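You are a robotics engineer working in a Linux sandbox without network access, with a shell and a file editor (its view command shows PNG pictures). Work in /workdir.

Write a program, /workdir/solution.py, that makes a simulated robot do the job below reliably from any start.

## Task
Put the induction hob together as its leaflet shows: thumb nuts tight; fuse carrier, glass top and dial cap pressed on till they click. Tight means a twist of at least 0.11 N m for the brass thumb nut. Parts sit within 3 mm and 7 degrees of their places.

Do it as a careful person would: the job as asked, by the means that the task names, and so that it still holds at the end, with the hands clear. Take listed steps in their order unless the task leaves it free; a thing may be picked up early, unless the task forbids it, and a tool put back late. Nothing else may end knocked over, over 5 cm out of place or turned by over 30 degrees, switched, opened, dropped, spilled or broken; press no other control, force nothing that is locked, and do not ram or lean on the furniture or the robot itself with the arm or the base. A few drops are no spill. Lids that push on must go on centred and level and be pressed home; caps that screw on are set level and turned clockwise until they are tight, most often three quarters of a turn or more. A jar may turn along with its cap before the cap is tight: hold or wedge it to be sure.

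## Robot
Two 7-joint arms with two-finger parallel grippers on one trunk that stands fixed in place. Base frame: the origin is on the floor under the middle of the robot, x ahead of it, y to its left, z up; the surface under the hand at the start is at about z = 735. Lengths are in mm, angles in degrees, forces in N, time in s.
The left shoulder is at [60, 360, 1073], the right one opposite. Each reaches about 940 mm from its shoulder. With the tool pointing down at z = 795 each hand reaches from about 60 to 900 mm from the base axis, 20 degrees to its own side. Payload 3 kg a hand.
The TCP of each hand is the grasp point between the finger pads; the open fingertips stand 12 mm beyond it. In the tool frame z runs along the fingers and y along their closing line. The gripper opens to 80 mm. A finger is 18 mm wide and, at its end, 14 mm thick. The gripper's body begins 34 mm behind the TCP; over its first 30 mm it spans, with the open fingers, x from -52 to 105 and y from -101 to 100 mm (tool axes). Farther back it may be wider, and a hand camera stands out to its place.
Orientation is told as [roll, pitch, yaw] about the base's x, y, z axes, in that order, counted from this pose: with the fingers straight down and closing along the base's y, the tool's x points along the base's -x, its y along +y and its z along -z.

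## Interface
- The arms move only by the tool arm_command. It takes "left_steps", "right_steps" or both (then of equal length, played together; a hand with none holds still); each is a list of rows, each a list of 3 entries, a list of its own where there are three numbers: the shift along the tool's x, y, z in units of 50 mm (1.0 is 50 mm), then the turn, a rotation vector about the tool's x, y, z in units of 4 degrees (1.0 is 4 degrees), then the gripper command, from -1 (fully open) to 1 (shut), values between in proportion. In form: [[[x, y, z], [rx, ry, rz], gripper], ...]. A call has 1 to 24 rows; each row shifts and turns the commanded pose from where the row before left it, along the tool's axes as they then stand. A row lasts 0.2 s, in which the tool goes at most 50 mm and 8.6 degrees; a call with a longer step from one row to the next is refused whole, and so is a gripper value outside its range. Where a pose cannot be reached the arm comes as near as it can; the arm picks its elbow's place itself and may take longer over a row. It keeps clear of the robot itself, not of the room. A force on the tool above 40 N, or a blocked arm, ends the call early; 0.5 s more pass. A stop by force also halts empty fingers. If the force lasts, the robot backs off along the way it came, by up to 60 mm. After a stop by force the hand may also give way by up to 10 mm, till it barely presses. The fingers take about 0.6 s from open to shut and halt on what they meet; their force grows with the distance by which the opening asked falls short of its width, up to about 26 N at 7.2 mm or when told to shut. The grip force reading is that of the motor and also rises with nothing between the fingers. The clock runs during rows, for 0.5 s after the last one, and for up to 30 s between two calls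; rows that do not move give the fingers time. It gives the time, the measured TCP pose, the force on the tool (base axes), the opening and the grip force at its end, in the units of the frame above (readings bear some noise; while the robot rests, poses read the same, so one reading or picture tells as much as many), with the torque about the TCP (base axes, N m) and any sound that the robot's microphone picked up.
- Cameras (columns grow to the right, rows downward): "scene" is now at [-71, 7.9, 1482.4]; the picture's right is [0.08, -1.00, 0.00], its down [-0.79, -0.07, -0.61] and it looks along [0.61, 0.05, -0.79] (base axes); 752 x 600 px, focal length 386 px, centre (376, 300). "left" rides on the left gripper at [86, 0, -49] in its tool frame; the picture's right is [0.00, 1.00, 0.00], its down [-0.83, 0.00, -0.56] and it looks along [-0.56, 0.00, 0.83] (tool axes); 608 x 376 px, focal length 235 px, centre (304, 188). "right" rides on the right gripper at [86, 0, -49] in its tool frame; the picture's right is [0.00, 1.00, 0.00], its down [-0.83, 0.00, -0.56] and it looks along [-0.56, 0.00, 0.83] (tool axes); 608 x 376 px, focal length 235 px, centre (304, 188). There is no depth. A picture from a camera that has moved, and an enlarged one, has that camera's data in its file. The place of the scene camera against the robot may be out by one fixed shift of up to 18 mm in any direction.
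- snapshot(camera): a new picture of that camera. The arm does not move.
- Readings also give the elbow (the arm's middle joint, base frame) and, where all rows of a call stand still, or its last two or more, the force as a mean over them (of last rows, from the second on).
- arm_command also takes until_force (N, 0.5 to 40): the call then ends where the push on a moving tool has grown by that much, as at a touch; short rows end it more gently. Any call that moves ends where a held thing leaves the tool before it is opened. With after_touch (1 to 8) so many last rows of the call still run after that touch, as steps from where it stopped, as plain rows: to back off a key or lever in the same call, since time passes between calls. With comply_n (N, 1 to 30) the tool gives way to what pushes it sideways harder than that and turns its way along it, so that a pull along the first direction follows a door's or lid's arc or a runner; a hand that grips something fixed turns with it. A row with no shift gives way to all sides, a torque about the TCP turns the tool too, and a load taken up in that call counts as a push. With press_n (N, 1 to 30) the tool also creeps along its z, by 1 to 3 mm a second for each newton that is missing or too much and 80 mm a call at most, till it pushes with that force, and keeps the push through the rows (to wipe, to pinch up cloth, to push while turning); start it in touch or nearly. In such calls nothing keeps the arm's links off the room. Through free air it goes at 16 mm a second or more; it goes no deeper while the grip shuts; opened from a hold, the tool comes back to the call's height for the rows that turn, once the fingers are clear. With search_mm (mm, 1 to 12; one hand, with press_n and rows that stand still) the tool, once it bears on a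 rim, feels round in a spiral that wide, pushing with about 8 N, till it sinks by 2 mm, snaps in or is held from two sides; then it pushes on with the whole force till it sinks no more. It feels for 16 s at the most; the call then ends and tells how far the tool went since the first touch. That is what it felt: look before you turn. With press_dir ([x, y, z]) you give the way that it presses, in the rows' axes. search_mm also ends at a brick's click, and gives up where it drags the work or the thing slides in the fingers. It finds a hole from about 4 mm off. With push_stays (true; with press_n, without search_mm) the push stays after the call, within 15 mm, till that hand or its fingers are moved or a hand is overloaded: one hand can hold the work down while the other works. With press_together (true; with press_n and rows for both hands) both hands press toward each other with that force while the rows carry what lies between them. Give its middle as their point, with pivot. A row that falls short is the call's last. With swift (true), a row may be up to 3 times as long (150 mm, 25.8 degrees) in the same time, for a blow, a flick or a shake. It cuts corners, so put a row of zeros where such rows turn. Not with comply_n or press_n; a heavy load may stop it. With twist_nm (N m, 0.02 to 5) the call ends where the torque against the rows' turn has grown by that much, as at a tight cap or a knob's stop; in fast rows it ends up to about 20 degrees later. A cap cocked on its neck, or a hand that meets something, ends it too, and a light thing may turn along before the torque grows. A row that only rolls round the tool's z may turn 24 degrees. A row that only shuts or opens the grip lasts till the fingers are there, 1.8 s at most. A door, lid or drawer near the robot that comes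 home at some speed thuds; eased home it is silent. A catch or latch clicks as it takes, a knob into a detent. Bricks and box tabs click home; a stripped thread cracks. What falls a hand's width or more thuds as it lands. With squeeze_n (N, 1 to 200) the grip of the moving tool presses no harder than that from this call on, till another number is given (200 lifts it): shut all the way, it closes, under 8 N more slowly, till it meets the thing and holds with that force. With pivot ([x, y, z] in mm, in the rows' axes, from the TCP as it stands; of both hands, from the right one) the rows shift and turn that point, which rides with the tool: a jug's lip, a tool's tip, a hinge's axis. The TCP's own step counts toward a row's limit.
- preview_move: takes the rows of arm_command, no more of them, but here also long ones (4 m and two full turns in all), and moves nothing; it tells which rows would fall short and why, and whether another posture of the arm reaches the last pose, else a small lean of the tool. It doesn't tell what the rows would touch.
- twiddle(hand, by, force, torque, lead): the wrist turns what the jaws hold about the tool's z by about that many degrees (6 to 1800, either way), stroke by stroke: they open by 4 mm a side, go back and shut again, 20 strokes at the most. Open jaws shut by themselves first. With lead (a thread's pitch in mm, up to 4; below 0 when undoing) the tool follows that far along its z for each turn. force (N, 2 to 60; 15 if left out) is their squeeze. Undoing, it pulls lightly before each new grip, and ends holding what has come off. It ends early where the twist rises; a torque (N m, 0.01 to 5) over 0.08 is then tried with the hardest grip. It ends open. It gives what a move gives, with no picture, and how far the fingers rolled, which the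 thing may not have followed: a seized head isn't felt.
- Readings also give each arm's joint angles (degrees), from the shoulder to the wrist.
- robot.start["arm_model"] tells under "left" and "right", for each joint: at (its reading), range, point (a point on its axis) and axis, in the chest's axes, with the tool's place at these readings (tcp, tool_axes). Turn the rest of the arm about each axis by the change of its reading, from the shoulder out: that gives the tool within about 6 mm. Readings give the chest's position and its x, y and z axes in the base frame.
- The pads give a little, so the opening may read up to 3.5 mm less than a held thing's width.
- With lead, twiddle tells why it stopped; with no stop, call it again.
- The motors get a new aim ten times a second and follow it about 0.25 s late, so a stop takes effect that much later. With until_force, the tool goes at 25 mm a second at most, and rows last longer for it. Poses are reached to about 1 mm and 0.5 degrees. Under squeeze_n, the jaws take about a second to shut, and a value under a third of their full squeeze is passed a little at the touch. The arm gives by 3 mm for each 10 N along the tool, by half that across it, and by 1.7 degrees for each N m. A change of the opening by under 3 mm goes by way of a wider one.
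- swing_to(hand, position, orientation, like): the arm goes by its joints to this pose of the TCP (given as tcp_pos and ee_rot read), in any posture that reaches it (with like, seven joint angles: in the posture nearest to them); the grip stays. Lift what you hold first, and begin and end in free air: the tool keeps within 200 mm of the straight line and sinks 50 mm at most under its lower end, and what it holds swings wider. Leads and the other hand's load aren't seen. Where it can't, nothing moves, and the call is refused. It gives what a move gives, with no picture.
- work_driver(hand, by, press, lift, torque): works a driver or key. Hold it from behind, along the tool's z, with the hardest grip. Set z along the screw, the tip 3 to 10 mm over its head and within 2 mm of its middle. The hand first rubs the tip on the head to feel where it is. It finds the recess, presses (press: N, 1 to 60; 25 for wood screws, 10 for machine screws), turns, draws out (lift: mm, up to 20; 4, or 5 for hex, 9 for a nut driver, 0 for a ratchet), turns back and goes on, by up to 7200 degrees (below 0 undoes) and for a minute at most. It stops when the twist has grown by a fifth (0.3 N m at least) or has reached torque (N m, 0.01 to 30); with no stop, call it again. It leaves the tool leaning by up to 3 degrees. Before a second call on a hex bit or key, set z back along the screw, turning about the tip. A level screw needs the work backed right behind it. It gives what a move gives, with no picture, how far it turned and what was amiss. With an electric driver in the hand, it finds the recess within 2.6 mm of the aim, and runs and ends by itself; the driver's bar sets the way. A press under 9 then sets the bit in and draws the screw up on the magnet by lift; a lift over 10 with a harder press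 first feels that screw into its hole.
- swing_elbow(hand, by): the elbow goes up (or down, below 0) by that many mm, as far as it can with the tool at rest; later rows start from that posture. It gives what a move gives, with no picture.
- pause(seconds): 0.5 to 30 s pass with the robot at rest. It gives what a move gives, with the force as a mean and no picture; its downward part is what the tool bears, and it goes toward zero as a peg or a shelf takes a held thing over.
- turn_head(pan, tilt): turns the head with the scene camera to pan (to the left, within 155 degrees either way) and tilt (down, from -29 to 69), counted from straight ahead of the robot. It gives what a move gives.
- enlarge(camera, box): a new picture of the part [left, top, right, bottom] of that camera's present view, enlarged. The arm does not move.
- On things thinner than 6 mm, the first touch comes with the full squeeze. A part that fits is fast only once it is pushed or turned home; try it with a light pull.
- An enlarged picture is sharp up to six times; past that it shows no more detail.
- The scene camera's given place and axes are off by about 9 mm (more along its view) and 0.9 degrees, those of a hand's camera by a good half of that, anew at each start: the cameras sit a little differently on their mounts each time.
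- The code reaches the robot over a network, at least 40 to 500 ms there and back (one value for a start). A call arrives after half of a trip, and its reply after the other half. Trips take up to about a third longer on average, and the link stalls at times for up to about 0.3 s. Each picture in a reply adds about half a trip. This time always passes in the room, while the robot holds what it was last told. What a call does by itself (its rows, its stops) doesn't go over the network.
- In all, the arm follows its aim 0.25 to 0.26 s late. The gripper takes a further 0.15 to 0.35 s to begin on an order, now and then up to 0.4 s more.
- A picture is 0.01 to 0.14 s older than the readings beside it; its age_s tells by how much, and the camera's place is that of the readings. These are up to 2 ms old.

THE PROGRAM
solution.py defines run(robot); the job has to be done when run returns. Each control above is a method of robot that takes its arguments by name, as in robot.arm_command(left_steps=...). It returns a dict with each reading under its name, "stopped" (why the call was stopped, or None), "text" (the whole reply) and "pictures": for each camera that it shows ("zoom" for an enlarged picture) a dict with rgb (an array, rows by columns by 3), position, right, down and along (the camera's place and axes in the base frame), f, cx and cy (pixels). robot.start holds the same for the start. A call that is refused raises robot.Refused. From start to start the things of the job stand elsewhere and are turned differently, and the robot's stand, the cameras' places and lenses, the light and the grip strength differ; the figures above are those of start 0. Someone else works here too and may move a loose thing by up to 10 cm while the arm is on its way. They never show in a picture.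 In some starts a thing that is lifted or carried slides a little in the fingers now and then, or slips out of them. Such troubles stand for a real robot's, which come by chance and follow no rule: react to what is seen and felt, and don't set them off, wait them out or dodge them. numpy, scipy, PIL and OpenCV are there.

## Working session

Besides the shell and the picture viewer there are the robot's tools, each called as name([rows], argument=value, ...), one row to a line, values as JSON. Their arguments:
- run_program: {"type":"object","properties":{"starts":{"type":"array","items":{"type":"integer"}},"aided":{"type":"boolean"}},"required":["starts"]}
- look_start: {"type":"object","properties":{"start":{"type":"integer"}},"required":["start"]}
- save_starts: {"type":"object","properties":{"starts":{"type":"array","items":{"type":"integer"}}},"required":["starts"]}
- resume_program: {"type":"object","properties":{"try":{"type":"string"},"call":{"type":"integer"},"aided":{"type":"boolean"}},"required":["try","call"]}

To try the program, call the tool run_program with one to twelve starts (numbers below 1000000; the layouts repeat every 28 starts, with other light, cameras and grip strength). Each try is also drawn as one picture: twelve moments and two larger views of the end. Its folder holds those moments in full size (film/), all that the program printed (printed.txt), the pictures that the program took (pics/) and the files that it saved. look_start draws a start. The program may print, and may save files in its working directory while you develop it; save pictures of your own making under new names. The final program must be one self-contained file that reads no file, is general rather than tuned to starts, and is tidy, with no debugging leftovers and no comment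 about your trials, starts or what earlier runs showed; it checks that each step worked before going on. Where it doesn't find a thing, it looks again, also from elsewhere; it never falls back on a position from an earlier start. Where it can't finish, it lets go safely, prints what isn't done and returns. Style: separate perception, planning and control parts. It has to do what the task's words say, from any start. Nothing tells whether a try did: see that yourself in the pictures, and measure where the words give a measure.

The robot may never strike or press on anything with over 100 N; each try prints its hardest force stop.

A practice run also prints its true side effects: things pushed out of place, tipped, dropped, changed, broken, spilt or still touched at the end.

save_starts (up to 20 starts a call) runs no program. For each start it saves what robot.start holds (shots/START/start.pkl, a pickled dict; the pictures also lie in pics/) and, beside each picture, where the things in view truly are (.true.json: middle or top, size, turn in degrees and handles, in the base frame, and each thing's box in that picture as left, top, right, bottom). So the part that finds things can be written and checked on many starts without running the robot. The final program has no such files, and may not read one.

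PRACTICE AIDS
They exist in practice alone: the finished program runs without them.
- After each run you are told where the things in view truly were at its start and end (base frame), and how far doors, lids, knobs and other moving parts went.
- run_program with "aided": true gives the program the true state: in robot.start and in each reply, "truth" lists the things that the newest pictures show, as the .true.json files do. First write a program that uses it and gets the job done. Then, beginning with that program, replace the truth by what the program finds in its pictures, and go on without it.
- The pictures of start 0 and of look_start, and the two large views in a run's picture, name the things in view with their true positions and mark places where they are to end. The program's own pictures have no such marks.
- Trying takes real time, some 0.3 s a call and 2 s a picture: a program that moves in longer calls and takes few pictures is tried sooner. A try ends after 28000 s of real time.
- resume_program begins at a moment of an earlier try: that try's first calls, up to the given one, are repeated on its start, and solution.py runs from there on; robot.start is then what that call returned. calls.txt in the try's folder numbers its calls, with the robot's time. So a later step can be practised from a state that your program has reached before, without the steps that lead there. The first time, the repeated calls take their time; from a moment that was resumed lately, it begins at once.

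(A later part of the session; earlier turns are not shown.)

```bash
cd /workdir; cat src/h_plan.py src/g_relief.py
```

```text
@dataclass(eq=False)
class Grip:
    """A tool pose in the frame of the thing that it holds.

    A thin thing may be met askew: the fingers turn it into line as they shut.
    """
    tool: np.ndarray
    handle: Handle
    skew: float = 0.0
    cost: float = 0.0

    @property
    def lean(self):
        return round(180 - tilt_of(self.tool))

    @property
    def entry(self):
        """The tool's pose before the fingers shut."""
        middle = pose_of((self.handle.x, self.handle.y, 0))
        return middle @ flat_pose(0, 0, 0, self.skew) @ inverse(middle) @ self.tool

    def opening(self, margin, skewed=True):
        skew = np.radians(abs(self.skew) * skewed)
        return min(80.0, self.handle.width / np.cos(skew) + 28 * np.tan(skew) + 2 * margin)


PAD = np.array([(x, 0, z) for x in spaced(-9, 9, 1) for z in spaced(-6, 12.2, 1)])


@functools.lru_cache(maxsize=None)
def grips_of(kind):
    """All grips on a thing's handles, with the tool leaning about its closing line; the best first."""
    found = []
    for rank, handle in enumerate(HANDLES[kind]):
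        bearings = range(0, 360, 30) if handle.closing is None else (handle.closing, handle.closing + 180)
        skews = (0, 22, -22, 44, -44) if handle.width < 5 and kind != "base" else (0,)
        for closing, lean, skew in itertools.product(bearings, (0, 10, -10, 19, -19, 28, -28, 38, 47), skews):
            rotation = turn("z", closing - 90) @ turn("y", lean) @ TOOL_DOWN
            pad = PAD @ rotation.T
            height = handle.tips - pad[:, 2].min() + 0.5
            middle = pad[pad[:, 2] + height < handle.top].mean(0)
            cost = 0.25 * rank + abs(lean) / (30 if handle.closing is not None else 18) + abs(skew) / 15
            grip = Grip(pose_of((handle.x - middle[0], handle.y - middle[1], height), rotation), handle, skew, cost)
            if SHAPES[kind].gap(apply(grip.entry, hand_points(round(grip.opening(2))))).min() > 0:
                found.append(grip)
    return sorted(found, key=lambda grip: grip.cost)


def holds_of(reaches, kind, lean=90):
    """Each arm with each grip on a thing, the best grips first."""
    return [(reach, grip) for grip in grips_of(kind) if grip.lean <= lean for reach in reaches]


def taking(reach, grip, pose, relief):
    """The cost of taking a thing, and the opening to come with; None where it is not possible."""
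    for margin, cost in ((6, 0), (3, 0.4)):
        found = stance(reach, pose @ grip.entry, grip.opening(margin), relief)
        if found:
            return found.cost + cost, grip.opening(margin)
    return None


def setting(reach, grip, goals, relief):
    """The cost of setting a thing down at the easiest of the goals, and that goal; None where it is not possible."""
    options = []
    for goal in goals:
        found = stance(reach, raised(goal, grip.handle.short) @ grip.tool, grip.opening(2, False), relief)
        if found:
            middle, eye = apply(goal, (grip.handle.x, grip.handle.y, grip.handle.tips)), apply(found.tool, CAMERA_IN_TOOL[:3, 3])
            blind = relief.headroom(np.linspace(middle, eye + 20 * UP, 60)[5:], 1) < 0
            options.append((found.cost + 0.8 * blind, goal))
    return min(options, key=lambda option: option[0], default=None)


def can_take(holds, pose, relief):
    return any(taking(reach, grip, pose, relief) for reach, grip in holds)


@dataclass
class Carry:
    """One hand takes a thing with one grip and sets it down at a goal."""
    reach: Reach
    grip: Grip
    goal: np.ndarray
    cost: float


def plan_carry(holds, pose, goals, relief, later=None):
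    """The cheapest carry from a pose (None for a thing in hand) to one of the goals; later is the relief there."""
    best = None
    for reach, grip in holds:
        if best and grip.cost + 0.4 > best.cost:
            break
        taken = (0.0,) if pose is None else taking(reach, grip, pose, relief)
        there = taken and setting(reach, grip, goals, later or relief)
        if there and (best is None or grip.cost + taken[0] + there[0] < best.cost):
            best = Carry(reach, grip, there[1], grip.cost + taken[0] + there[0])
    return best


def onward(holds, goals, relief):
    """The best of the holds with which a thing can be set down at one of the goals."""
    return list(itertools.islice((hold for hold in holds if setting(*hold, goals, relief)), 30))


def slides():
    """Ways in which a load may have slid between the pads, the likeliest first."""
    ways = ((0, 0, 0), (0, 4, 0), (0, 0, 12), (4, 0, 0), (4, 4, 0), (0, 8, 0), (0, 4, 12), (7, 3, 0), (0, 2, 25), (0, 6, 25))
    return [pose_of((sign * x, 0, z), turn("y", sign * tilt)) for x, z, tilt in ways for sign in (1, -1)[:1 + bool(x or tilt)]]


def misses():
    """Offsets with which to try a seat, should the part not go in where it was seen."""
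    return [0 * UP] * 2 + [heading(angle) for angle in range(45, 360, 90)]


def plan_press(reaches, body, relief, present=None):
    """An arm and a pose at which its shut fingers touch the top of a thing; None if there is none."""
    handle = HANDLES[body.kind][0]
    point, options = apply(body.pose, (handle.x, handle.y, handle.top)), []
    for reach, roll, lean in itertools.product(reaches, range(0, 360, 30), (0, 12, 24)):
        outward = bearing(point - reach.shoulder)
        rotation = turn("z", outward) @ turn("y", -lean) @ turn("z", yaw_of(body.pose) + roll - outward) @ TOOL_DOWN
        tips = np.array(list(itertools.product((-9, 9), (-14, 14), (12.2,)))) @ rotation.T
        tool = pose_of(point - tips[tips[:, 2] < tips[:, 2].min() + 1].mean(0), rotation)
        found = stance(reach, raised(tool, 3), 0, relief)
        if found:
            away = 0 if present is None else distance(tool, present) / 200 + angle_between(tool, present) / 200
            options.append((found.cost + lean / 10 + away, reach, tool))
    return min(options, key=lambda option: option[0])[1:] if options else None


def free_poses(hull, relief, yaws, price):
    """Poses on the table at which a hull has room, with unlike ones first by their price and their room."""
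    table = relief.table
    spots = table.grid(12, 20)
    clear = cv2.distanceTransform(np.uint8(relief.tenths <= 0), cv2.DIST_L2, 5)
    hull = hull[ConvexHull(hull[:, :2]).vertices] * (1, 1, 0)
    rim = np.linspace(hull, np.roll(hull, 1, 0), 1 + 48 // len(hull), endpoint=False).reshape(-1, 3)
    foot = np.vstack([rim, 0.8 * rim, 0.6 * rim, 0.35 * rim[::2], 0 * rim[:1]])
    rooms = []
    for yaw in yaws:
        points = spots[:, None] + foot @ turn("z", yaw).T
        cells = np.clip(np.round(apply(relief.to_cells, points)[..., :2]).astype(int), 0, np.subtract(clear.shape, 1))
        rooms.append(np.minimum(clear[cells[..., 0], cells[..., 1]], 2 * table.inset(points)).min(1))
    rooms = np.array(rooms)
    costs = np.where(rooms > 8, 30 / np.maximum(rooms, 1) + price(spots), np.inf)
    given = [[] for _ in yaws]
    for row, column in zip(*np.unravel_index(np.argsort(costs, axis=None), costs.shape)):
        if costs[row, column] == np.inf:
            return
        if all(np.linalg.norm(spots[column] - other) > 35 for other in given[row]):
            given[row].append(spots[column])
            yield flat_pose(*spots[column], yaws[row])


def spans_of(reaches, spots):
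    return np.array([np.linalg.norm((spots - reach.shoulder)[:, :2], axis=1) for reach in reaches])


def plan_staging(kind, holds, pose, relief, later, onward, attitude=np.eye(3)):
    """A carry to a free place on the table from where one of the onward holds can take the thing."""
    if pose is not None:
        holds = list(itertools.islice((hold for hold in holds if taking(*hold, pose, relief)), 10))

    def price(spots):
        spans = [spans_of({reach for reach, _ in group}, spots).min(0) for group in (holds, onward)]
        return sum(np.maximum(np.abs(span - 560) - 140, 0) / 60 for span in spans) + 40 / later.table.inset(spots).clip(1)

    lying, carries = pose_of((0, 0, -(SHAPES[kind].hull @ attitude[2]).min()), attitude), []
    yaws = range(0, 360, 90 if SYMMETRY.get(kind) == 0 and attitude[2, 2] == 1 else 30)
    places = free_poses(apply(lying, SHAPES[kind].hull), later, yaws, price) if holds and onward else ()
    for count, place in enumerate(itertools.islice(places, 400)):
        goal = place @ lying
        carry = plan_carry(holds, pose, [goal], relief, later)
        after = carry and plan_carry(onward, goal, [goal], later)
        if after:
            carries.append((carry.cost + after.cost + count / 60, carry))
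        if len(carries) > 7:
            break
    return min(carries, key=lambda item: item[0], default=(0, None))[1]


@functools.lru_cache(maxsize=None)
def clamping_faces(kind, axis):
    """Where the pads can bear when they close along one of a part's axes.

    Gives a frame with its y along that axis, a grid across it, and for each pair of faces their two heights
    and a map: 1 where both bear, and far below 0 where something stands in the way.
    """
    shape, frame, pairs = SHAPES[kind], np.roll(np.eye(3), axis - 1, 0), []
    grid = np.stack(np.meshgrid(*(np.arange(v.min() - 28, v.max() + 28, 0.5) for v in (shape.hull @ frame).T[::2]), indexing="ij"), -1)

    def gap(height):
        return shape.gap(np.insert(grid, 1, height, -1) @ frame.T)

    for low, high in {(round(c[:, axis].min(), 1), round(c[:, axis].max(), 1)) for c in (shape.hull, shape.bulk[0].corners)}:
        if high - low < 74:
            in_way = np.min([gap(y) for y in (low - 2, low - 8, high + 2, high + 8)], 0) < 1.5
            pairs.append((low, high, (np.maximum(gap(low + 0.25), gap(high - 0.25)) < 0) - 1000 * in_way))
    return frame, grid, pairs


@functools.lru_cache(maxsize=None)
def turning_grips(kind, before, after):
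    """Grips on a part that keep the hand off the table whichever of two of its directions points up."""
    shape, ups, found = SHAPES[kind], np.array([before, after]), []
    for axis in np.flatnonzero(np.abs(ups).max(0) < 0.15):
        frame, grid, pairs = clamping_faces(kind, axis)
        spots = grid[32:-32:3, 32:-32:3].reshape(-1, 2)
        for (low, high, face), side, angle in itertools.product(pairs, (0, 180), range(0, 360, 5)):
            rotation, hand = frame @ turn("y", angle) @ turn("z", side), hand_points(round(high - low + 6))
            places = np.insert(spots, 1, (low + high) / 2, 1) @ frame.T
            sunk = (hand @ rotation.T @ ups.T - 0.04 * np.abs(hand[:, :1])).min(0) - (shape.hull @ ups.T).min(0)
            clear = np.all(places @ ups.T + sunk > 1.2, 1) & np.all(ups @ rotation[:, 2] < -0.4)
            cells = np.round((spots[clear, None] + (PAD @ rotation.T @ frame)[:, ::2] - grid[0, 0]) / 0.5).astype(int)
            shares = face[cells[..., 0], cells[..., 1]].sum(1) / np.clip((face > 0).sum() / 4, 1, 250)
            if shares.max(initial=0) > 0.25:
                best = (np.minimum(shares, 1) - np.linalg.norm(places[clear] - shape.centre, axis=1) / 100).argmax()
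                tool, cost = pose_of(places[clear][best], rotation), 0.5 / min(shares[best], 1) + 2 + (ups @ rotation[:, 2]).sum()
                if shares[best] > 0.2 and shape.gap(apply(tool, hand)).min() > 1:
                    found.append(Grip(tool, Handle(0, 0, shape.centre[2], shape.high[2], high - low), 0, cost))
    return sorted(found, key=lambda grip: grip.cost)


@functools.lru_cache(maxsize=None)
def turnings(kind, before, goes):
    """The first goes that set a tipped part upright within so many: the grips for each, and the attitude to let go in.

    The part may be let go while it still leans, if it then falls the right way.
    """
    found = []
    for after in resting_ups(kind):
        angle = np.degrees(np.arccos(np.clip(np.dot(unit(before), unit(after)), -1, 1)))
        if 20 < angle < 125 and (after[2] > 0.75 or (goes > 1 and turnings(kind, after, goes - 1))):
            axis = unit(np.cross(after, before))
            for share in (0, 0.3, 0.5, 0.7):
                short = share * min(steadiness(kind, after, np.cross(unit(after), axis)), angle)
                up = from_rotvec(np.radians(short) * axis) @ unit(after)
                grips = turning_grips(kind, before, tuple(up.round(3)))
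                found += [(grips[0].cost + short / 40 + share, grips, attitude_of(up))] if grips else []
    return [option[1:] for option in sorted(found, key=lambda option: option[0])]


def plan_righting(reaches, body, relief):
    """A carry that turns a tipped part nearer to upright, or else brings it to where that can be done."""
    def holds(grips):
        return [(reach, grip) for grip in grips for reach in reaches]

    up = nearest_up(body.kind, body.pose)
    options = next(filter(None, (turnings(body.kind, up, goes) for goes in (1, 2, 3))), [])
    plans = [(holds(grips), holds(grips), attitude) for grips, attitude in options]
    plans += [(holds(turning_grips(body.kind, up, up)), holds(grips), attitude_of(unit(up))) for grips, _ in options[:2]]
    return next(filter(None, (plan_staging(body.kind, now, body.pose, relief, relief, then, attitude)
                              for now, then, attitude in plans)), None)


def plan_stand(reaches, base, glass, relief):
    """A free place on the table to which both hands can carry the base, and where glass and cap can be put on."""
    seats = {seat.kind: seat for seat in LEAFLET}
    caps, bare = holds_of(reaches, "cap", 0)[:8], Relief(relief.table, [body for body in relief.bodies if body.kind != "glass"])
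    corners = np.array([(1, 1, 0), (1, -1, 0), (-1, 1, 0), (-1, -1, 0)]) * SHAPES["glass"].high

    def price(spots):
        spans = spans_of(reaches, spots)
        return (np.maximum(spans - 600, 0).sum(0) / 60 + np.maximum(420 - spans, 0).sum(0) / 40
                + np.linalg.norm((spots - glass[:3, 3])[:, :2], axis=1) / 300)

    def within_reach(goal):
        left, right = spans_of(reaches, apply(goal, corners))
        return np.maximum(left, right[::-1]).min() < 880

    plans = []
    yaws = yaw_of(glass) + np.array([0, -15, 15, -30, 30, -45, 45, -65, 65, -90, 90])
    for count, goal in enumerate(filter(within_reach, free_poses(SHAPES["glass"].hull, relief, yaws, price))):
        on_top = goal @ seats["glass"].pose
        first = plan_cradles(reaches, "base", [base, goal], relief)
        second = first and plan_cradles(reaches, "glass", [glass, on_top], bare)
        if second and plan_carry(caps, None, seats["cap"].poses(on_top), relief):
            plans.append((first[0] + second[0] + count / 40 + abs(wrap(yaw_of(goal) - yaw_of(glass))) / 60, goal))
        if len(plans) > 5 or count > (20 if plans else 80):
            break
    return min(plans, key=lambda plan: plan[0], default=(0, None))[1]


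def glass_on_rest(rest, shift, relief):
    """The pose of the glass when it is set down that far along its rest; one end may come to lie on the base."""
    half, bars = SHAPES["glass"].high, SHAPES["rest"].high
    corners = np.array([(1, 1, 0), (1, -1, 0), (-1, -1, 0), (-1, 1, 0)]) * (half - 1)
    rim = np.linspace(corners, np.roll(corners, 1, 0), 200).reshape(-1, 3)
    hinge = rest @ pose_of((-np.sign(shift) * bars[0], 0, bars[2]))
    for tilt in np.arange(0, 6, 0.2):
        pose = hinge @ pose_of(rotation=turn("y", -np.sign(shift) * tilt)) @ inverse(hinge) @ rest @ pose_of((shift, 0, bars[2]))
        if relief.headroom(apply(pose, rim), 0) > -0.8:
            return pose
    return None


def plan_view(reach, point, far, relief, present, facing=None, slant=0.0, lowest=0.0):
    """A stance from which the hand's camera, about that far away, has the point in the middle of its view."""
    outward, options = bearing(point - reach.shoulder), []
    for back, roll, lean in itertools.product((0, 14, 28, 42), range(0, 360, 30), (14, 24, 34)):
        sight = turn("z", outward) @ turn("y", -back)
        rotation = sight @ turn("z", roll) @ turn("y", lean) @ TOOL_DOWN
        tool = pose_of(point + far * sight[:, 2] - rotation @ CAMERA_IN_TOOL[:3, 3], rotation)
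        turned = abs(wrap(roll - facing)) / 25 if facing is not None else angle_between(tool, present) / 150
        options.append((abs(back - slant) / 12 + (34 - lean) / 40 + turned, raised(tool, max(0.0, lowest - tool[2, 3]))))
    best = None
    for cost, tool in sorted(options, key=lambda option: option[0]):
        if best and cost > best.cost:
            break
        eye = apply(tool, CAMERA_IN_TOOL[:3, 3])
        if relief.headroom(apply(tool, hand_points(80)), 14) < 25:
            continue
        found = stance(reach, tool, 80, relief)
        if found and found.posture.slack > 6:
            found.cost += cost + 3 * any(b.hides(point[None], eye)[0] for b in relief.bodies if b.shape.radius > 150)
            best = found if best is None or found.cost < best.cost else best
    return best


def plan_route(reach, start, joints, goal, points, relief, level=False):
    """Up, round the shoulder and down again, as low as the points that ride with the tool allow.

    Gives the poses, the posture over the goal, and whether the arm can follow the poses between.
    """
    floors = [relief.headroom(apply(pose, points), 14) for pose in (start, goal)]
    if distance(start, goal) < 60 and angle_between(start, goal) < 20 and min(floors) > 8:
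        return [goal], reach.solve(goal), True
    for height in np.arange(min(start[2, 3], goal[2, 3]), relief.table.z + 460, 12):
        first, last = (raised(pose, max(0.0, height - pose[2, 3])) for pose in (start, goal))
        posture = reach.solve(last) if min(relief.headroom(apply(p, points), 14) for p in (first, last)) > 14 else None
        if posture is None:
            continue
        arc = reach.arc(first, joints, last, posture.joints, level)
        if all(relief.headroom(apply(pose, points), 14) > 14 for pose in arc):
            postures = [(pose, reach.solve(pose)) for pose in arc[::2]]
            if all(relief.headroom(arm_points(*pair), 14) > 0 for pair in postures if pair[1]):
                return [first, *arc, goal], posture, all(pair[1] for pair in postures)
    return None


class Relief:
    """A height map of the table and all that stands on it, with copies grown by the safety margins.

    What lies round the table is not known: the hands stay high there, and never pass its far edge.
    Cover is the height up to which things not yet seen may stand on it.
    """
    MARGINS = (1, 3, 6, 14)
    OVERHANG = 160

    def __init__(self, table, bodies, cover=0.0):
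        self.table, self.bodies = table, list(bodies)
        half = table.half + self.OVERHANG + 20
        self.to_cells = pose_of((*half, 0)) @ inverse(table.pose)
        self.tenths = np.full(np.int32(2 * half), 20000, np.int16)
        self._fill(table.outline(200, far=-5), table.z + max(cover, 110))
        self._fill(table.outline(self.OVERHANG, far=-5), table.z + cover)
        for top, points in sorted((prism for body in bodies for prism in self._prisms(body)), key=lambda p: p[0]):
            self._fill(points, top)
        self._grown = {0: self.tenths}

    @staticmethod
    def _prisms(body):
        for solid in body.shape.bulk:
            corners = apply(body.pose, solid.corners)
            if np.ptp(corners[:, 2]) < 60 or solid.round:
                yield corners[:, 2].max(), corners
            else:
                points = body.cloud
                yield from ((z + 8, points[points[:, 2] > z - 8]) for z in np.arange(corners[:, 2].min(), corners[:, 2].max(), 8))

    def _fill(self, points, top):
        fill(self.tenths, apply(self.to_cells, points)[:, 1::-1], round(10 * (top - self.table.z)))

    def height(self, points, margin):
        if margin not in self._grown:
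            kernel = cv2.getStructuringElement(cv2.MORPH_ELLIPSE if margin < 8 else cv2.MORPH_RECT, (2 * margin + 1,) * 2)
            self._grown[margin] = cv2.dilate(self.tenths, kernel)
        cells = np.clip(np.round(apply(self.to_cells, points)[..., :2]).astype(int), 0, np.subtract(self.tenths.shape, 1))
        return self.table.z + self._grown[margin][cells[..., 0], cells[..., 1]] / 10

    def headroom(self, points, margin):
        return float((points[:, 2] - self.height(points, margin)).min())

    def room(self, points, below=0.5):
        """The widest margin that the points keep to all sides; 0 where they would touch."""
        kept = 0
        for margin in self.MARGINS:
            if self.headroom(points, margin) < below:
                break
            kept = margin
        return kept


def arm_points(tool, posture):
    """Points on the underside of the wrist and the forearm, which bulges along the wrist's axis."""
    flange, bulge = apply(tool, (0, 0, -150)), 80 * unit(np.cross(tool[:3, 2], posture.wrist - tool[:3, 3]))
    forearm = np.linspace(posture.wrist, posture.elbow, 6)
    centres = np.vstack([flange, apply(tool, (0, 0, -207)), forearm, forearm[:2] + bulge, forearm[:2] - bulge])
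    ball = np.array([heading(a) * np.cos(dip) - np.sin(dip) * UP for a in range(0, 360, 30) for dip in (0, 0.8)] + [-UP])
    return (centres[:, None] + 62 * ball).reshape(-1, 3)


@dataclass
class Stance:
    """A hand at a pose that it reaches without touching anything, and what that costs in risk."""
    tool: np.ndarray
    posture: Posture
    cost: float


def stance(reach, tool, opening, relief):
    """Judges a pose of a hand; None where it is not possible."""
    span = reach.span(tool[:3, 3])
    if not 285 < span < 915 or any(distance(tool, bar) < 50 and angle_between(tool, bar) < 25 for bar in reach.barred):
        return None
    room = relief.room(apply(tool, hand_points(round(opening))))
    posture = reach.solve(tool) if room else None
    if posture is None or posture.slack < 2 or relief.headroom(arm_points(tool, posture), 14) < 0:
        return None
    return Stance(tool, posture, posture.strain + 2.0 / room + max(0.0, 340 - span) / 30)


def arms_apart(one, other):
    lines = [np.vstack([np.linspace(s.tool[:3, 3], s.posture.wrist, 4), np.linspace(s.posture.wrist, s.posture.elbow, 6)])
             for s in (one, other)]
    return np.linalg.norm(lines[0][:, None] - lines[1], axis=-1).min() > 190


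CRADLE_OPENING = 50
RIMS = {"glass": 31.0, "base": 44.0}


def cradle(half, corner, rotation, height):
    """The tool's pose, in a box's frame, at which its open pads straddle a corner down to that height."""
    pads = sorted((np.array(list(itertools.product((-9, 9), (side * CRADLE_OPENING / 2,), (-6.2, 11.8)))) @ rotation.T
                   for side in (1, -1)), key=lambda pad: -corner[0] * pad[:, 0].mean())
    x, y = (corner[k] * (half[k] - (corner[k] * pads[k][:, k]).min()) for k in (0, 1))
    tips = [pads[k][(corner[k] * pads[k][:, k] + 0.01 * pads[k][:, 2]).argmin(), 2] for k in (0, 1)]
    return pose_of((x, y, height - np.mean(tips)), rotation)


def plan_cradles(reaches, kind, poses, relief):
    """The cheapest two grips, at opposite corners, that hold the glass or the base at all the poses: (cost, grips) or None."""
    half, rim = SHAPES[kind].high, RIMS[kind]

    def options(reach, corner):
        corners = [apply(pose, np.multiply(corner + (0,), half)) for pose in poses]
        farthest = int(np.argmax([reach.span(point) for point in corners]))
        if reach.span(corners[farthest]) > 895:
            return None
        outward = bearing(corners[farthest] - reach.shoulder) - yaw_of(poses[farthest])
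        inward = bearing(corner) + 180
        found = []
        ways = (outward, outward + wrap(inward - outward) / 2)
        for depth, camera, lean, towards in itertools.product((20, 11.5), (0, 180), (0, 9, 18, 27), ways):
            cost = lean / 25 + camera / 120 + (20 - depth) / 10
            if any(option[0] < cost + 0.4 for option in found):
                continue
            off = np.radians(towards - inward)
            if (lean == 0 and towards != outward) or lean * abs(np.sin(off)) > 15 or lean * np.cos(off) < -7:
                continue
            leaning = turn("z", towards) @ turn("y", -lean) @ turn("z", -towards)
            grip = cradle(half, corner, leaning @ turn("z", inward + camera) @ TOOL_DOWN, rim - depth)
            stances = []
            for pose in poses:
                stances.append(stance(reach, shifted(pose @ grip, -6 * pose[:3, :3] @ heading(inward)), CRADLE_OPENING, relief))
                if stances[-1] is None or reach.solve(pose @ grip) is None:
                    break
            else:
                if np.ptp([s.posture.joints[6] for s in stances]) < 170:
                    found.append((max(s.cost for s in stances) + cost, grip, stances))
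        return min(found, key=lambda option: option[0], default=None)

    plans = []
    for corner in itertools.product((1, -1), repeat=2):
        left = options(reaches[0], corner)
        right = left and options(reaches[1], (-corner[0], -corner[1]))
        if right and all(map(arms_apart, left[2], right[2])):
            plans.append((left[0] + right[0], (left[1], right[1])))
    return min(plans, key=lambda plan: plan[0], default=None)
```

```bash
cd /workdir; cat src/l_look.py src/e_scene.py src/c_parts.py
```

```text
# ======================================================================================
# Control: looking with the hands' cameras
# ======================================================================================

class Crew:
    """The two hands and what they know. One hand works at a time, while the other waits aside."""
    TABLE_HEIGHT, TALLEST = 735.0, 280.0

    def __init__(self, robot):
        self.link = Link(robot)
        self.hands = [Hand(self.link, side) for side in ("left", "right")]
        self.reaches = [hand.reach for hand in self.hands]
        self.scene = Scene(find_table([Picture(robot.start["pictures"]["scene"], Mount())], self.TABLE_HEIGHT))
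        self.scene.bodies += [Body("column", pose_of(reach.shoulder - 360 * UP)) for reach in self.reaches]
        self.surveyed = False
        self._relief = None, None

    def relief(self, *without):
        bodies = self.scene.without(*without, *(hand.load for hand in self.hands if hand.load))
        state = [self.surveyed, self.scene.table, *(np.round(b.pose[:3] * (100, 100, 100, 2)).tobytes() for b in bodies)]
        if state != self._relief[0]:
            self._relief = state, Relief(self.scene.table, bodies, 0 if self.surveyed else self.TALLEST)
        return self._relief[1]

    def park(self, hand):
        sign = hand.reach.sign
        aside = hand.reach.from_polar((550, -12 * sign, self.TABLE_HEIGHT + 600, 0, 0, 33 * sign))
        if distance(hand.tool, aside) > 40:
            hand.asked = 80.0
            hand.travel(aside, self.relief())
        if hand.wound:
            with contextlib.suppress(Trouble):
                hand.swing(aside, hand.reach.solve(aside), self.relief())

    def use(self, reach):
        """The hand of that arm, once the other one is out of its way."""
        for hand in self.hands:
            if hand.reach is not reach:
                self.park(hand)
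        hand = self.hands[self.reaches.index(reach)]
        if hand.wound and not hand.load:
            self.park(hand)
        return hand

    def view(self, point, far, hands=None, **options):
        """Brings the hand that can do it best to look at a point; None if neither can."""
        for _ in range(3):
            plans = [(plan_view(hand.reach, point, far, self.relief(), hand.tool, **options), hand) for hand in hands or self.hands]
            plans = [(plan.cost + hand.reach.span(point) / 400, plan.tool, hand) for plan, hand in plans if plan]
            if not plans:
                break
            _, tool, hand = min(plans, key=lambda plan: plan[0])
            self.use(hand.reach).asked = 80.0
            try:
                hand.travel(tool, self.relief())
                return hand
            except Trouble:
                hand.reach.barred.append(tool)
        return None


class Finder:
    """Looks for the things that are missing or have been moved."""

    def __init__(self, crew):
        self.crew, self.scene = crew, crew.scene

    def overview(self, **options):
        """Pictures of the whole table from high above."""
        crew, points, pictures = self.crew, [], []
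        for point in self.scene.table.grid(330):
            reach = min(crew.reaches, key=lambda arm: arm.span(point))
            point = point - max(0.0, reach.span(point) - 800) * unit((point - reach.shoulder) * (1, 1, 0))
            if all(np.linalg.norm(point - other) > 130 for _, other in points):
                points.append((crew.reaches.index(reach), point))
        for side, point in sorted(points, key=lambda item: (item[0], item[1][0])):
            hand = crew.view(point, 400, [crew.hands[side]], **options)
            if hand:
                pictures.append(hand.snapshot())
        return pictures

    def search(self, pictures):
        """Adds the missing parts that the pictures show, with a close look at the small and the doubtful ones."""
        scene = self.scene
        evidences = [Evidence(picture, scene.table) for picture in pictures]
        merits = recognise(scene.missing(), evidences, scene.bodies, scene.floor, least=0.2)
        sure = [body for body in merits if merits[body] > 0.55 and body.shape.radius > 38]
        scene.bodies += sure
        spots = [body.centre for body in merits if body not in sure]
        spots += [apply(body.pose, (x, 0, 16)) for body in scene.bodies if body.kind == "rack" for x in (0, -55, 55)]
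        inspected = []
        for spot in (spots + odd_spots(evidences, scene.table, scene.bodies))[:22]:
            if scene.missing() and not scene.explains(spot) and all(np.linalg.norm(spot - other) > 25 for other in inspected):
                inspected.append(spot)
                scene.bodies += self.inspect(spot, scene.missing(), scene.bodies)

    def inspect(self, spot, kinds, known, far=190, about=60, sought=None, again=True):
        """The things of these kinds that a close look at a spot shows; one at the picture's edge gets a look of its own.

        A thing that is sought after it was lost may lie in any way.
        """
        hand = self.crew.view(spot, far)
        if hand is None:
            return []
        picture, floor = hand.pictures(spot[None], about)[-1], functools.partial(self.scene.floor, body=sought)
        ways = tumbles if sought and sought.shape.radius < 80 else attitudes
        found = recognise(kinds, [Evidence(picture, self.scene.table)], known, floor, ways, 0.35)
        whole = [body for body in found if picture.shows(body.cloud).mean() > (0.9 if again else 0.6)]
        for body in found:
            if again and body not in whole:
                others = self.inspect(body.centre, [body.kind], known + whole, far, about, sought, False)
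                whole += [other for other in others if np.linalg.norm(other.centre - body.centre) < body.shape.radius + 10]
        return whole

    def confirm(self, body, pictures):
        """Fits a thing at rest anew, before it is touched."""
        scene = self.scene
        if not scene.refit(body, pictures, scene.belief(body), (6, 3, 1.5, 0.7, 0.4), 0.58, scene.variants(body)):
            raise Lost(body)
        if scene.ground(body):
            scene.refit(body, pictures, NUDGED)

    def follow(self, carrier, pictures):
        """Fits the base, or the glass on it, anew; it may have been nudged."""
        scene = self.scene
        if not scene.refit(carrier, pictures, NUDGED, least=0.55):
            starts = [shifted(carrier.pose, 12 * heading(angle)) for angle in range(0, 360, 90)]
            if not scene.refit(carrier, pictures, LYING, (10, 5, 2.5, 1.2, 0.5), starts=starts):
                raise Lost(scene.first("base"))

    def find_again(self, body, near):
        """Looks for a thing, with all that rides on it, in ever wider circles."""
        scene, kind = self.scene, body.kind
        scene.parents.pop(body, None)
        known, large = scene.without(body), body.shape.radius > 100
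        if len(scene.family(body)) > 1:
            kind, SHAPES["assembly"] = "assembly", scene.whole(body)

        def looks():
            middle = np.array([*near[:2], scene.floor(near, body) + 10])
            yield middle, 340 if large else 240, 200
            yield from ((middle + 85 * heading(a), 300 if large else 210, 110) for a in (45, 135, 225, 315))
            evidences = [Evidence(picture, scene.table) for picture in self.overview()]
            likely = recognise([kind], evidences, known, functools.partial(scene.floor, body=body), least=0.2)
            spots = [other.centre for other in likely] + odd_spots(evidences, scene.table, known)
            yield from ((spot, 190 + body.shape.radius, 60 + body.shape.radius) for spot in spots[:10])

        for spot, far, about in looks():
            found = self.inspect(spot, [kind], known, far, about, body)
            if found:
                scene.move(body, found[0].pose)
                scene.ground(body)
                return
        raise Trouble(f"the {body.kind} is not to be found")


class Survey:
    """Finds the table and everything on it, and calibrates the hands' cameras on the way."""

    def __init__(self, crew):
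        self.crew, self.pictures = crew, []

    def run(self):
        crew, scene = self.crew, self.crew.scene
        for hand in crew.hands:
            picture = hand.snapshot()
            calibrate_on_fingers(hand.enlarge(picture, picture.screens[0].cloud))
        self.pictures = Finder(crew).overview(lowest=scene.table.z + crew.TALLEST + 45)
        scene.table = find_table(self.pictures, scene.table.z, scene.table)
        evidences = [Evidence(picture, scene.table) for picture in self.pictures]
        for kind, height in (("glass", SHAPES["rest"].high[2]), ("base", 0)):
            found = recognise([kind], evidences, scene.bodies, lambda _: scene.table.z + height, least=0.15)
            if not found:
                raise Trouble(f"the {kind} is not to be seen")
            scene.bodies += found
        for evidence in evidences:
            evidence.explain(scene.bodies)
        leaflet = find_leaflet(evidences, scene.table)
        if leaflet:
            fit({leaflet: LYING}, self.pictures, scene.bodies, (6, 3, 1.5))
            scene.bodies.append(leaflet)
        crew.surveyed = True
        self.calibrate()
        scene.bodies.append(Body("rest", raised(scene.first("glass").pose, -SHAPES["rest"].high[2])))
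        scene.bodies += recognise(["coil", "main board", "key board", "rack"], evidences, scene.bodies, scene.floor)
        Finder(crew).search(self.pictures[:len(evidences)])

    def calibrate(self):
        """Each hand looks at the glass from several sides; that fixes its camera's mount and the table's height."""
        crew, scene = self.crew, self.crew.scene
        glass, base = scene.first("glass"), scene.first("base")
        for hand in crew.hands:
            for facing, far, along, slant in ((90, 290, 0, 14), (0, 200, 60, 0), (0, 270, 0, 42), (-90, 290, -60, 28), (-150, 220, 0, 0)):
                if crew.view(apply(glass.pose, (along, 0, 30)), far, [hand], facing=-hand.reach.sign * facing, slant=slant):
                    self.pictures.append(hand.snapshot())
        calibrate_on_glass(glass, base, self.pictures, scene.bodies, [hand.mount for hand in crew.hands])
        scene.table.pose[2, 3] = glass.pose[2, 3] - SHAPES["rest"].high[2]


class Scene:
    """What is known of the table and the things on it."""

    def __init__(self, table):
        self.table, self.bodies = table, []
        self.parents = {}  # for each part that has been put on: the thing that it rides on

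    def first(self, kind):
        return next((body for body in self.bodies if body.kind == kind), None)

    def loose(self, *kinds):
        """The parts that have not been put on yet; of all kinds if none is given."""
        kinds = kinds or [seat.kind for seat in LEAFLET if seat.kind != "glass"]
        return [body for body in self.bodies if body.kind in kinds and body not in self.parents]

    def missing(self):
        """The kinds of the parts that have not been found."""
        kinds = ["base"] + [seat.kind for seat in LEAFLET]
        for body in self.bodies:
            if body.kind in kinds:
                kinds.remove(body.kind)
        return kinds

    def family(self, body):
        """A body and all that rides on it."""
        children = [child for child, parent in self.parents.items() if parent is body]
        return [body] + [member for child in children for member in self.family(child)]

    def without(self, *bodies):
        gone = [member for body in bodies for member in self.family(body)]
        return [body for body in self.bodies if body not in gone]

    def move(self, body, pose):
        change = pose @ inverse(body.pose)
        for member in self.family(body):
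            member.pose = squared(change @ member.pose)

    def floor(self, point, body=None):
        """The height at which a thing, or the given one, would stand at this point; pegs sink into the rack."""
        decks = {"rack": 3, "glass": 31, "base": 7, "main board": 2, "coil": 8, "key board": 2}
        heights, rest = [self.table.z], self.first("rest")
        if body and body.kind == "glass":
            return self.table.z + rest.shape.high[2] * (point is None or np.linalg.norm((point - rest.centre)[:2]) < 125)
        for other in self.without(body) if point is not None else ():
            deck = other.shape.bulk[0]
            if other.kind in decks and deck.gap(np.array([*apply(inverse(other.pose), point)[:2], deck.pose[2, 3]])) < 0:
                heights.append(other.pose[2, 3] + decks[other.kind])
        return max(heights)

    def ground(self, body):
        """Sets a thing that is seen about level on the table, the rest or the glass exactly there; whether it is."""
        floor = self.floor(body.centre, body)
        level = tilt_of(body.pose) < (0.6 if body.kind == "glass" else 4) and abs(body.pose[2, 3] - floor) < 3.5
        if not level or (floor > self.table.z and body.kind not in ("base", "glass")):
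            return False
        self.move(body, flat_pose(*body.pose[:2, 3], floor, yaw_of(body.pose)))
        return True

    def whole(self, body):
        """One shape for a body and all that rides on it."""
        return Shape([replace(solid, pose=inverse(body.pose) @ member.pose @ solid.pose)
                      for member in self.family(body) for solid in member.shape.solids], body.shape.step)

    def settle(self, body, floor):
        """Lets a thing that has been released fall into the nearest attitude in which it can rest."""
        up = unit(nearest_up(body.kind, body.pose)) if tipped(body.pose) else UP
        attitude = attitude_of(body.pose[:3, :3] @ up) @ body.pose[:3, :3]
        self.move(body, resting(body.kind, attitude, np.array([*body.centre[:2], floor]), 0))

    def variants(self, body):
        """The other poses in which a thing at rest would look much the same."""
        poses = [body.pose @ change for change in lookalikes(body.kind)]
        if len(attitudes(body.kind)) > 1 and not tipped(body.pose):
            spot = np.array([*body.centre[:2], self.floor(body.centre, body)])
            poses += [resting(body.kind, attitude, spot, yaw_of(body.pose) + half) for attitude in attitudes(body.kind)
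                      for half in ((0, 180) if attitude[2, 2] < 1 else (0,))]
        return poses

    def explains(self, point):
        """Whether a known thing is at this point; things may stand in the rack, though."""
        return any(body.shape.gap(apply(inverse(body.pose), point)) < 5 for body in self.bodies if body.kind != "rack")

    def belief(self, body, shift=20.0, turned=20.0):
        """How far a thing at rest may be from where it is thought to be."""
        tippy = len(attitudes(body.kind)) > 1 or tilt_of(body.pose) > 1
        height = 3.0 if tippy or body.pose[2, 3] > self.table.z + 1 else 0.3
        return Belief((shift, shift, height, *[4.0 if tippy else 0.1] * 2, turned))

    def trial(self, body, pose, pictures, belief, reaches=(3, 1.5, 0.7, 0.4)):
        """Fits a body, starting from a pose: the share of its edges that are borne out, and the pose found."""
        trial = Body(body.kind, pose)
        result = fit({trial: belief}, pictures, [other for other in self.bodies if other is not body], reaches)[trial]
        return result.borne if result.seen > 0.04 else 0.0, trial.pose

    def refit(self, body, pictures, belief, reaches=(3, 1.5, 0.7, 0.4), least=0.42, starts=()):
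        """Fits a body anew, also from other starts; it and its riders take the best pose if that is borne out."""
        borne, pose = self.trial(body, body.pose, pictures, belief, reaches)
        for start in starts:
            other = self.trial(body, start, pictures, belief, reaches)
            borne, pose = other if other[0] > borne + 0.02 else (borne, pose)
        if borne > least:
            self.move(body, pose)
        return borne > least


@dataclass(frozen=True)
class Handle:
    """Where a thing can be gripped: the middle, the heights of the fingertips and of its top, and its width."""
    x: float
    y: float
    tips: float
    top: float
    width: float
    closing: float = None  # bearing of the closing line; None where it is round
    short: float = 0.0  # how far above its seat the thing has to be let go


HANDLES = {
    "base": [Handle(*(np.array([45, -35]) + 46.7 * heading(a)[:2]), 8.2, 19, 2.6, a) for a in (142, 132, 152, 122, 162)],
    "guide": [Handle(0, 7, 10, 27, 4, 90), Handle(0, 7, 10, 27, 72, 0), Handle(0, 7, 16, 27, 4, 90)],
    "rotor": [Handle(0, 0, 9.3, 16, 30)],
    "bracket": [Handle(0, 0, 2, 12, 34, 90), Handle(0, 0, 5.2, 12, 34)],
    "main board": [Handle(-13, -13.75, 10.5, 23.2, 17.5, 90)],
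    "fuse": [Handle(0, 0, 9, 19, 30, 0), Handle(0, 0, 9, 19, 12, 90), Handle(0, 0, 14.4, 19, 30, 0)],
    "sink": [Handle(0, 0, 22, 28, 34, 90, 3.0), Handle(0, 0, 12, 28, 56, 0), Handle(0, 0, 12, 28, 34, 90)],
    "grille": [Handle(0, 0, 8, 24, 3.8, 0), Handle(0, 0, 15, 24, 3.8, 0)],
    "inlet": [Handle(0, 0, 5, 20, 23, 90), Handle(0, -6, 5, 20, 33.2, 0), Handle(0, 0, 14.4, 20, 23, 90),
              Handle(0, -3.5, 14.4, 20, 33.2, 0)],
    "coil": [Handle(0, 0, 9.3, 17, 34)],
    "sensor": [Handle(0, 0, 10, 16.4, 22)],
    "nut": [Handle(0, 0, 2.5, 12, 18, None, 3.0)],
    "key board": [Handle(0, -8, 3.5, 13, 16, 0)],
    "display": [Handle(0, 0, 8, 18, 19.6, 0), Handle(0, 0, 14.4, 18, 37.6, 90, 3.5), Handle(0, 0, 14.4, 18, 19.6, 0)],
    "glass": [Handle(0, 0, 31, 31, 0)],
    "cap": [Handle(0, 0, 4, 16.2, 32.4)]}


@dataclass(frozen=True, eq=False)
class Seat:
    """A part's place on its parent."""
    kind: str
    parent: str
    pose: np.ndarray
    entry: float  # the height above that place at which the two first meet
    fastening: str = None  # "click" or "thread"

    @property
    def lean(self):
        """How far the tool may lean while it puts the part on."""
        return {"thread": 0, "click": 19}.get(self.fastening, 28)

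    def poses(self, parent_pose):
        """All the poses in which the part sits right."""
        period = SYMMETRY.get(self.kind, 360)
        angles = (0,) if period == 360 else (0, 180) if period == 180 else range(0, 360, 30)
        return [parent_pose @ self.pose @ flat_pose(0, 0, 0, angle) for angle in angles]

    def nearest(self, parent_pose, pose):
        """Of the poses in which the part sits right, the one nearest to the given pose."""
        place, period = parent_pose @ self.pose, SYMMETRY.get(self.kind, 360)
        yaw = yaw_of(inverse(place) @ pose)
        return place @ flat_pose(0, 0, 0, yaw if period < 90 else yaw - wrap(yaw, period))


LEAFLET = [Seat("guide", "base", pose_of((-68, 8, 7)), 9.5),
           Seat("rotor", "base", pose_of((45, -35, 8.5)), 13.5),
           Seat("bracket", "base", pose_of((45, -35, 25.5)), 8),
           Seat("main board", "base", pose_of((-50, 63, 12)), 7.3),
           Seat("fuse", "main board", pose_of((-40, 22, 2)), 7, "click"),
           Seat("sink", "main board", pose_of((36, -12, -4)), 6),
           Seat("grille", "base", pose_of((-144.5, -55, 12)), 32),
           Seat("inlet", "base", pose_of((70, 100.1, 15.6)), 28.4),
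           Seat("coil", "base", pose_of((*COIL_AT, 38)), 14),
           Seat("sensor", "coil", pose_of((0, 0, 8)), 9),
           *(Seat("nut", "base", pose_of((*stud, 42)), 10, "thread") for stud in STUDS),
           Seat("key board", "base", pose_of((121, 0, 44)), 8),
           Seat("display", "key board", pose_of((0, 30, -3.8)), 5.8),
           Seat("glass", "base", pose_of((0, 0, 37.3)), 16, "click"),
           Seat("cap", "glass", pose_of((121, -42, 31.1)), 10, "click")]
TIGHT = 0.11  # N m


def attitudes(kind):
    """The ways in which a part may stand; those on a row of pegs may also lean to either side."""
    axis, angle = {"sink": ("x", 20), "display": ("y", 31)}.get(kind, (None, 0))
    return [np.eye(3)] + ([turn(axis, angle)] if axis else [])


def attitude_of(up):
    """The least rotation that makes this direction of a thing point up."""
    axis = np.cross(up, UP)
    return from_rotvec((unit(axis) if axis.any() else heading(0)) * np.arctan2(np.linalg.norm(axis), up[2]))


def twins(kind, up):
    """The directions of a part that look like this one when they point up."""
    return [up, up * (-1, -1, 1)] if kind in SYMMETRY else [up]


@functools.lru_cache(maxsize=None)
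def balanced(kind):
    """The corners of a part, counted from the middle of its bulk."""
    shape = SHAPES[kind]
    grid = np.stack(np.meshgrid(*map(spaced, shape.low, shape.high, [1.5] * 3)), -1).reshape(-1, 3)
    return np.vstack([solid.corners for solid in shape.bulk]) - grid[shape.gap(grid) < 0.4].mean(0)


def steadiness(kind, up, way):
    """How far a part at rest may be leant that way, and still fall back."""
    heights = balanced(kind) @ unit(up)
    foot = balanced(kind)[heights < heights.min() + 0.3]
    return float(np.degrees(np.arctan2((foot @ way).max(), -heights.min())))


@functools.lru_cache(maxsize=None)
def tumbles(kind):
    """All attitudes in which a part can come to rest after a fall; round ones lie with their x axis level."""
    found = attitudes(kind)
    for plane in ConvexHull(balanced(kind)).equations:
        up = -plane[:3].round(3)
        if min(steadiness(kind, up, heading(angle) @ attitude_of(up)) for angle in range(0, 360, 15)) > 5:
            if SYMMETRY.get(kind, 360) < 90:
                up = np.array([0, np.hypot(*up[:2]), up[2]])
            same = twins(kind, up) + (twins(kind, -up) if kind in ("nut", "grille") else [])
            if all(other[2] @ twin < 0.97 for other in found for twin in same):
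                found.append(attitude_of(up))
    return found


def resting_ups(kind):
    """Each direction of a part that can point up while it lies at rest."""
    return sorted({tuple(twin.round(2)) for attitude in tumbles(kind) for twin in twins(kind, attitude[2])})


def nearest_up(kind, pose):
    return max(resting_ups(kind), key=lambda up: pose[2, :3] @ up)


def tipped(pose):
    return tilt_of(pose) > 40


def lookalikes(kind):
    """The changes of pose after which a part looks much the same."""
    if kind == "sink":
        return [pose_of((pitch, 0, 0)) for pitch in (-7.7, 7.7)]
    return [flat_pose(0, 0, 0, 180)] if kind in ("inlet", "guide") else []
```

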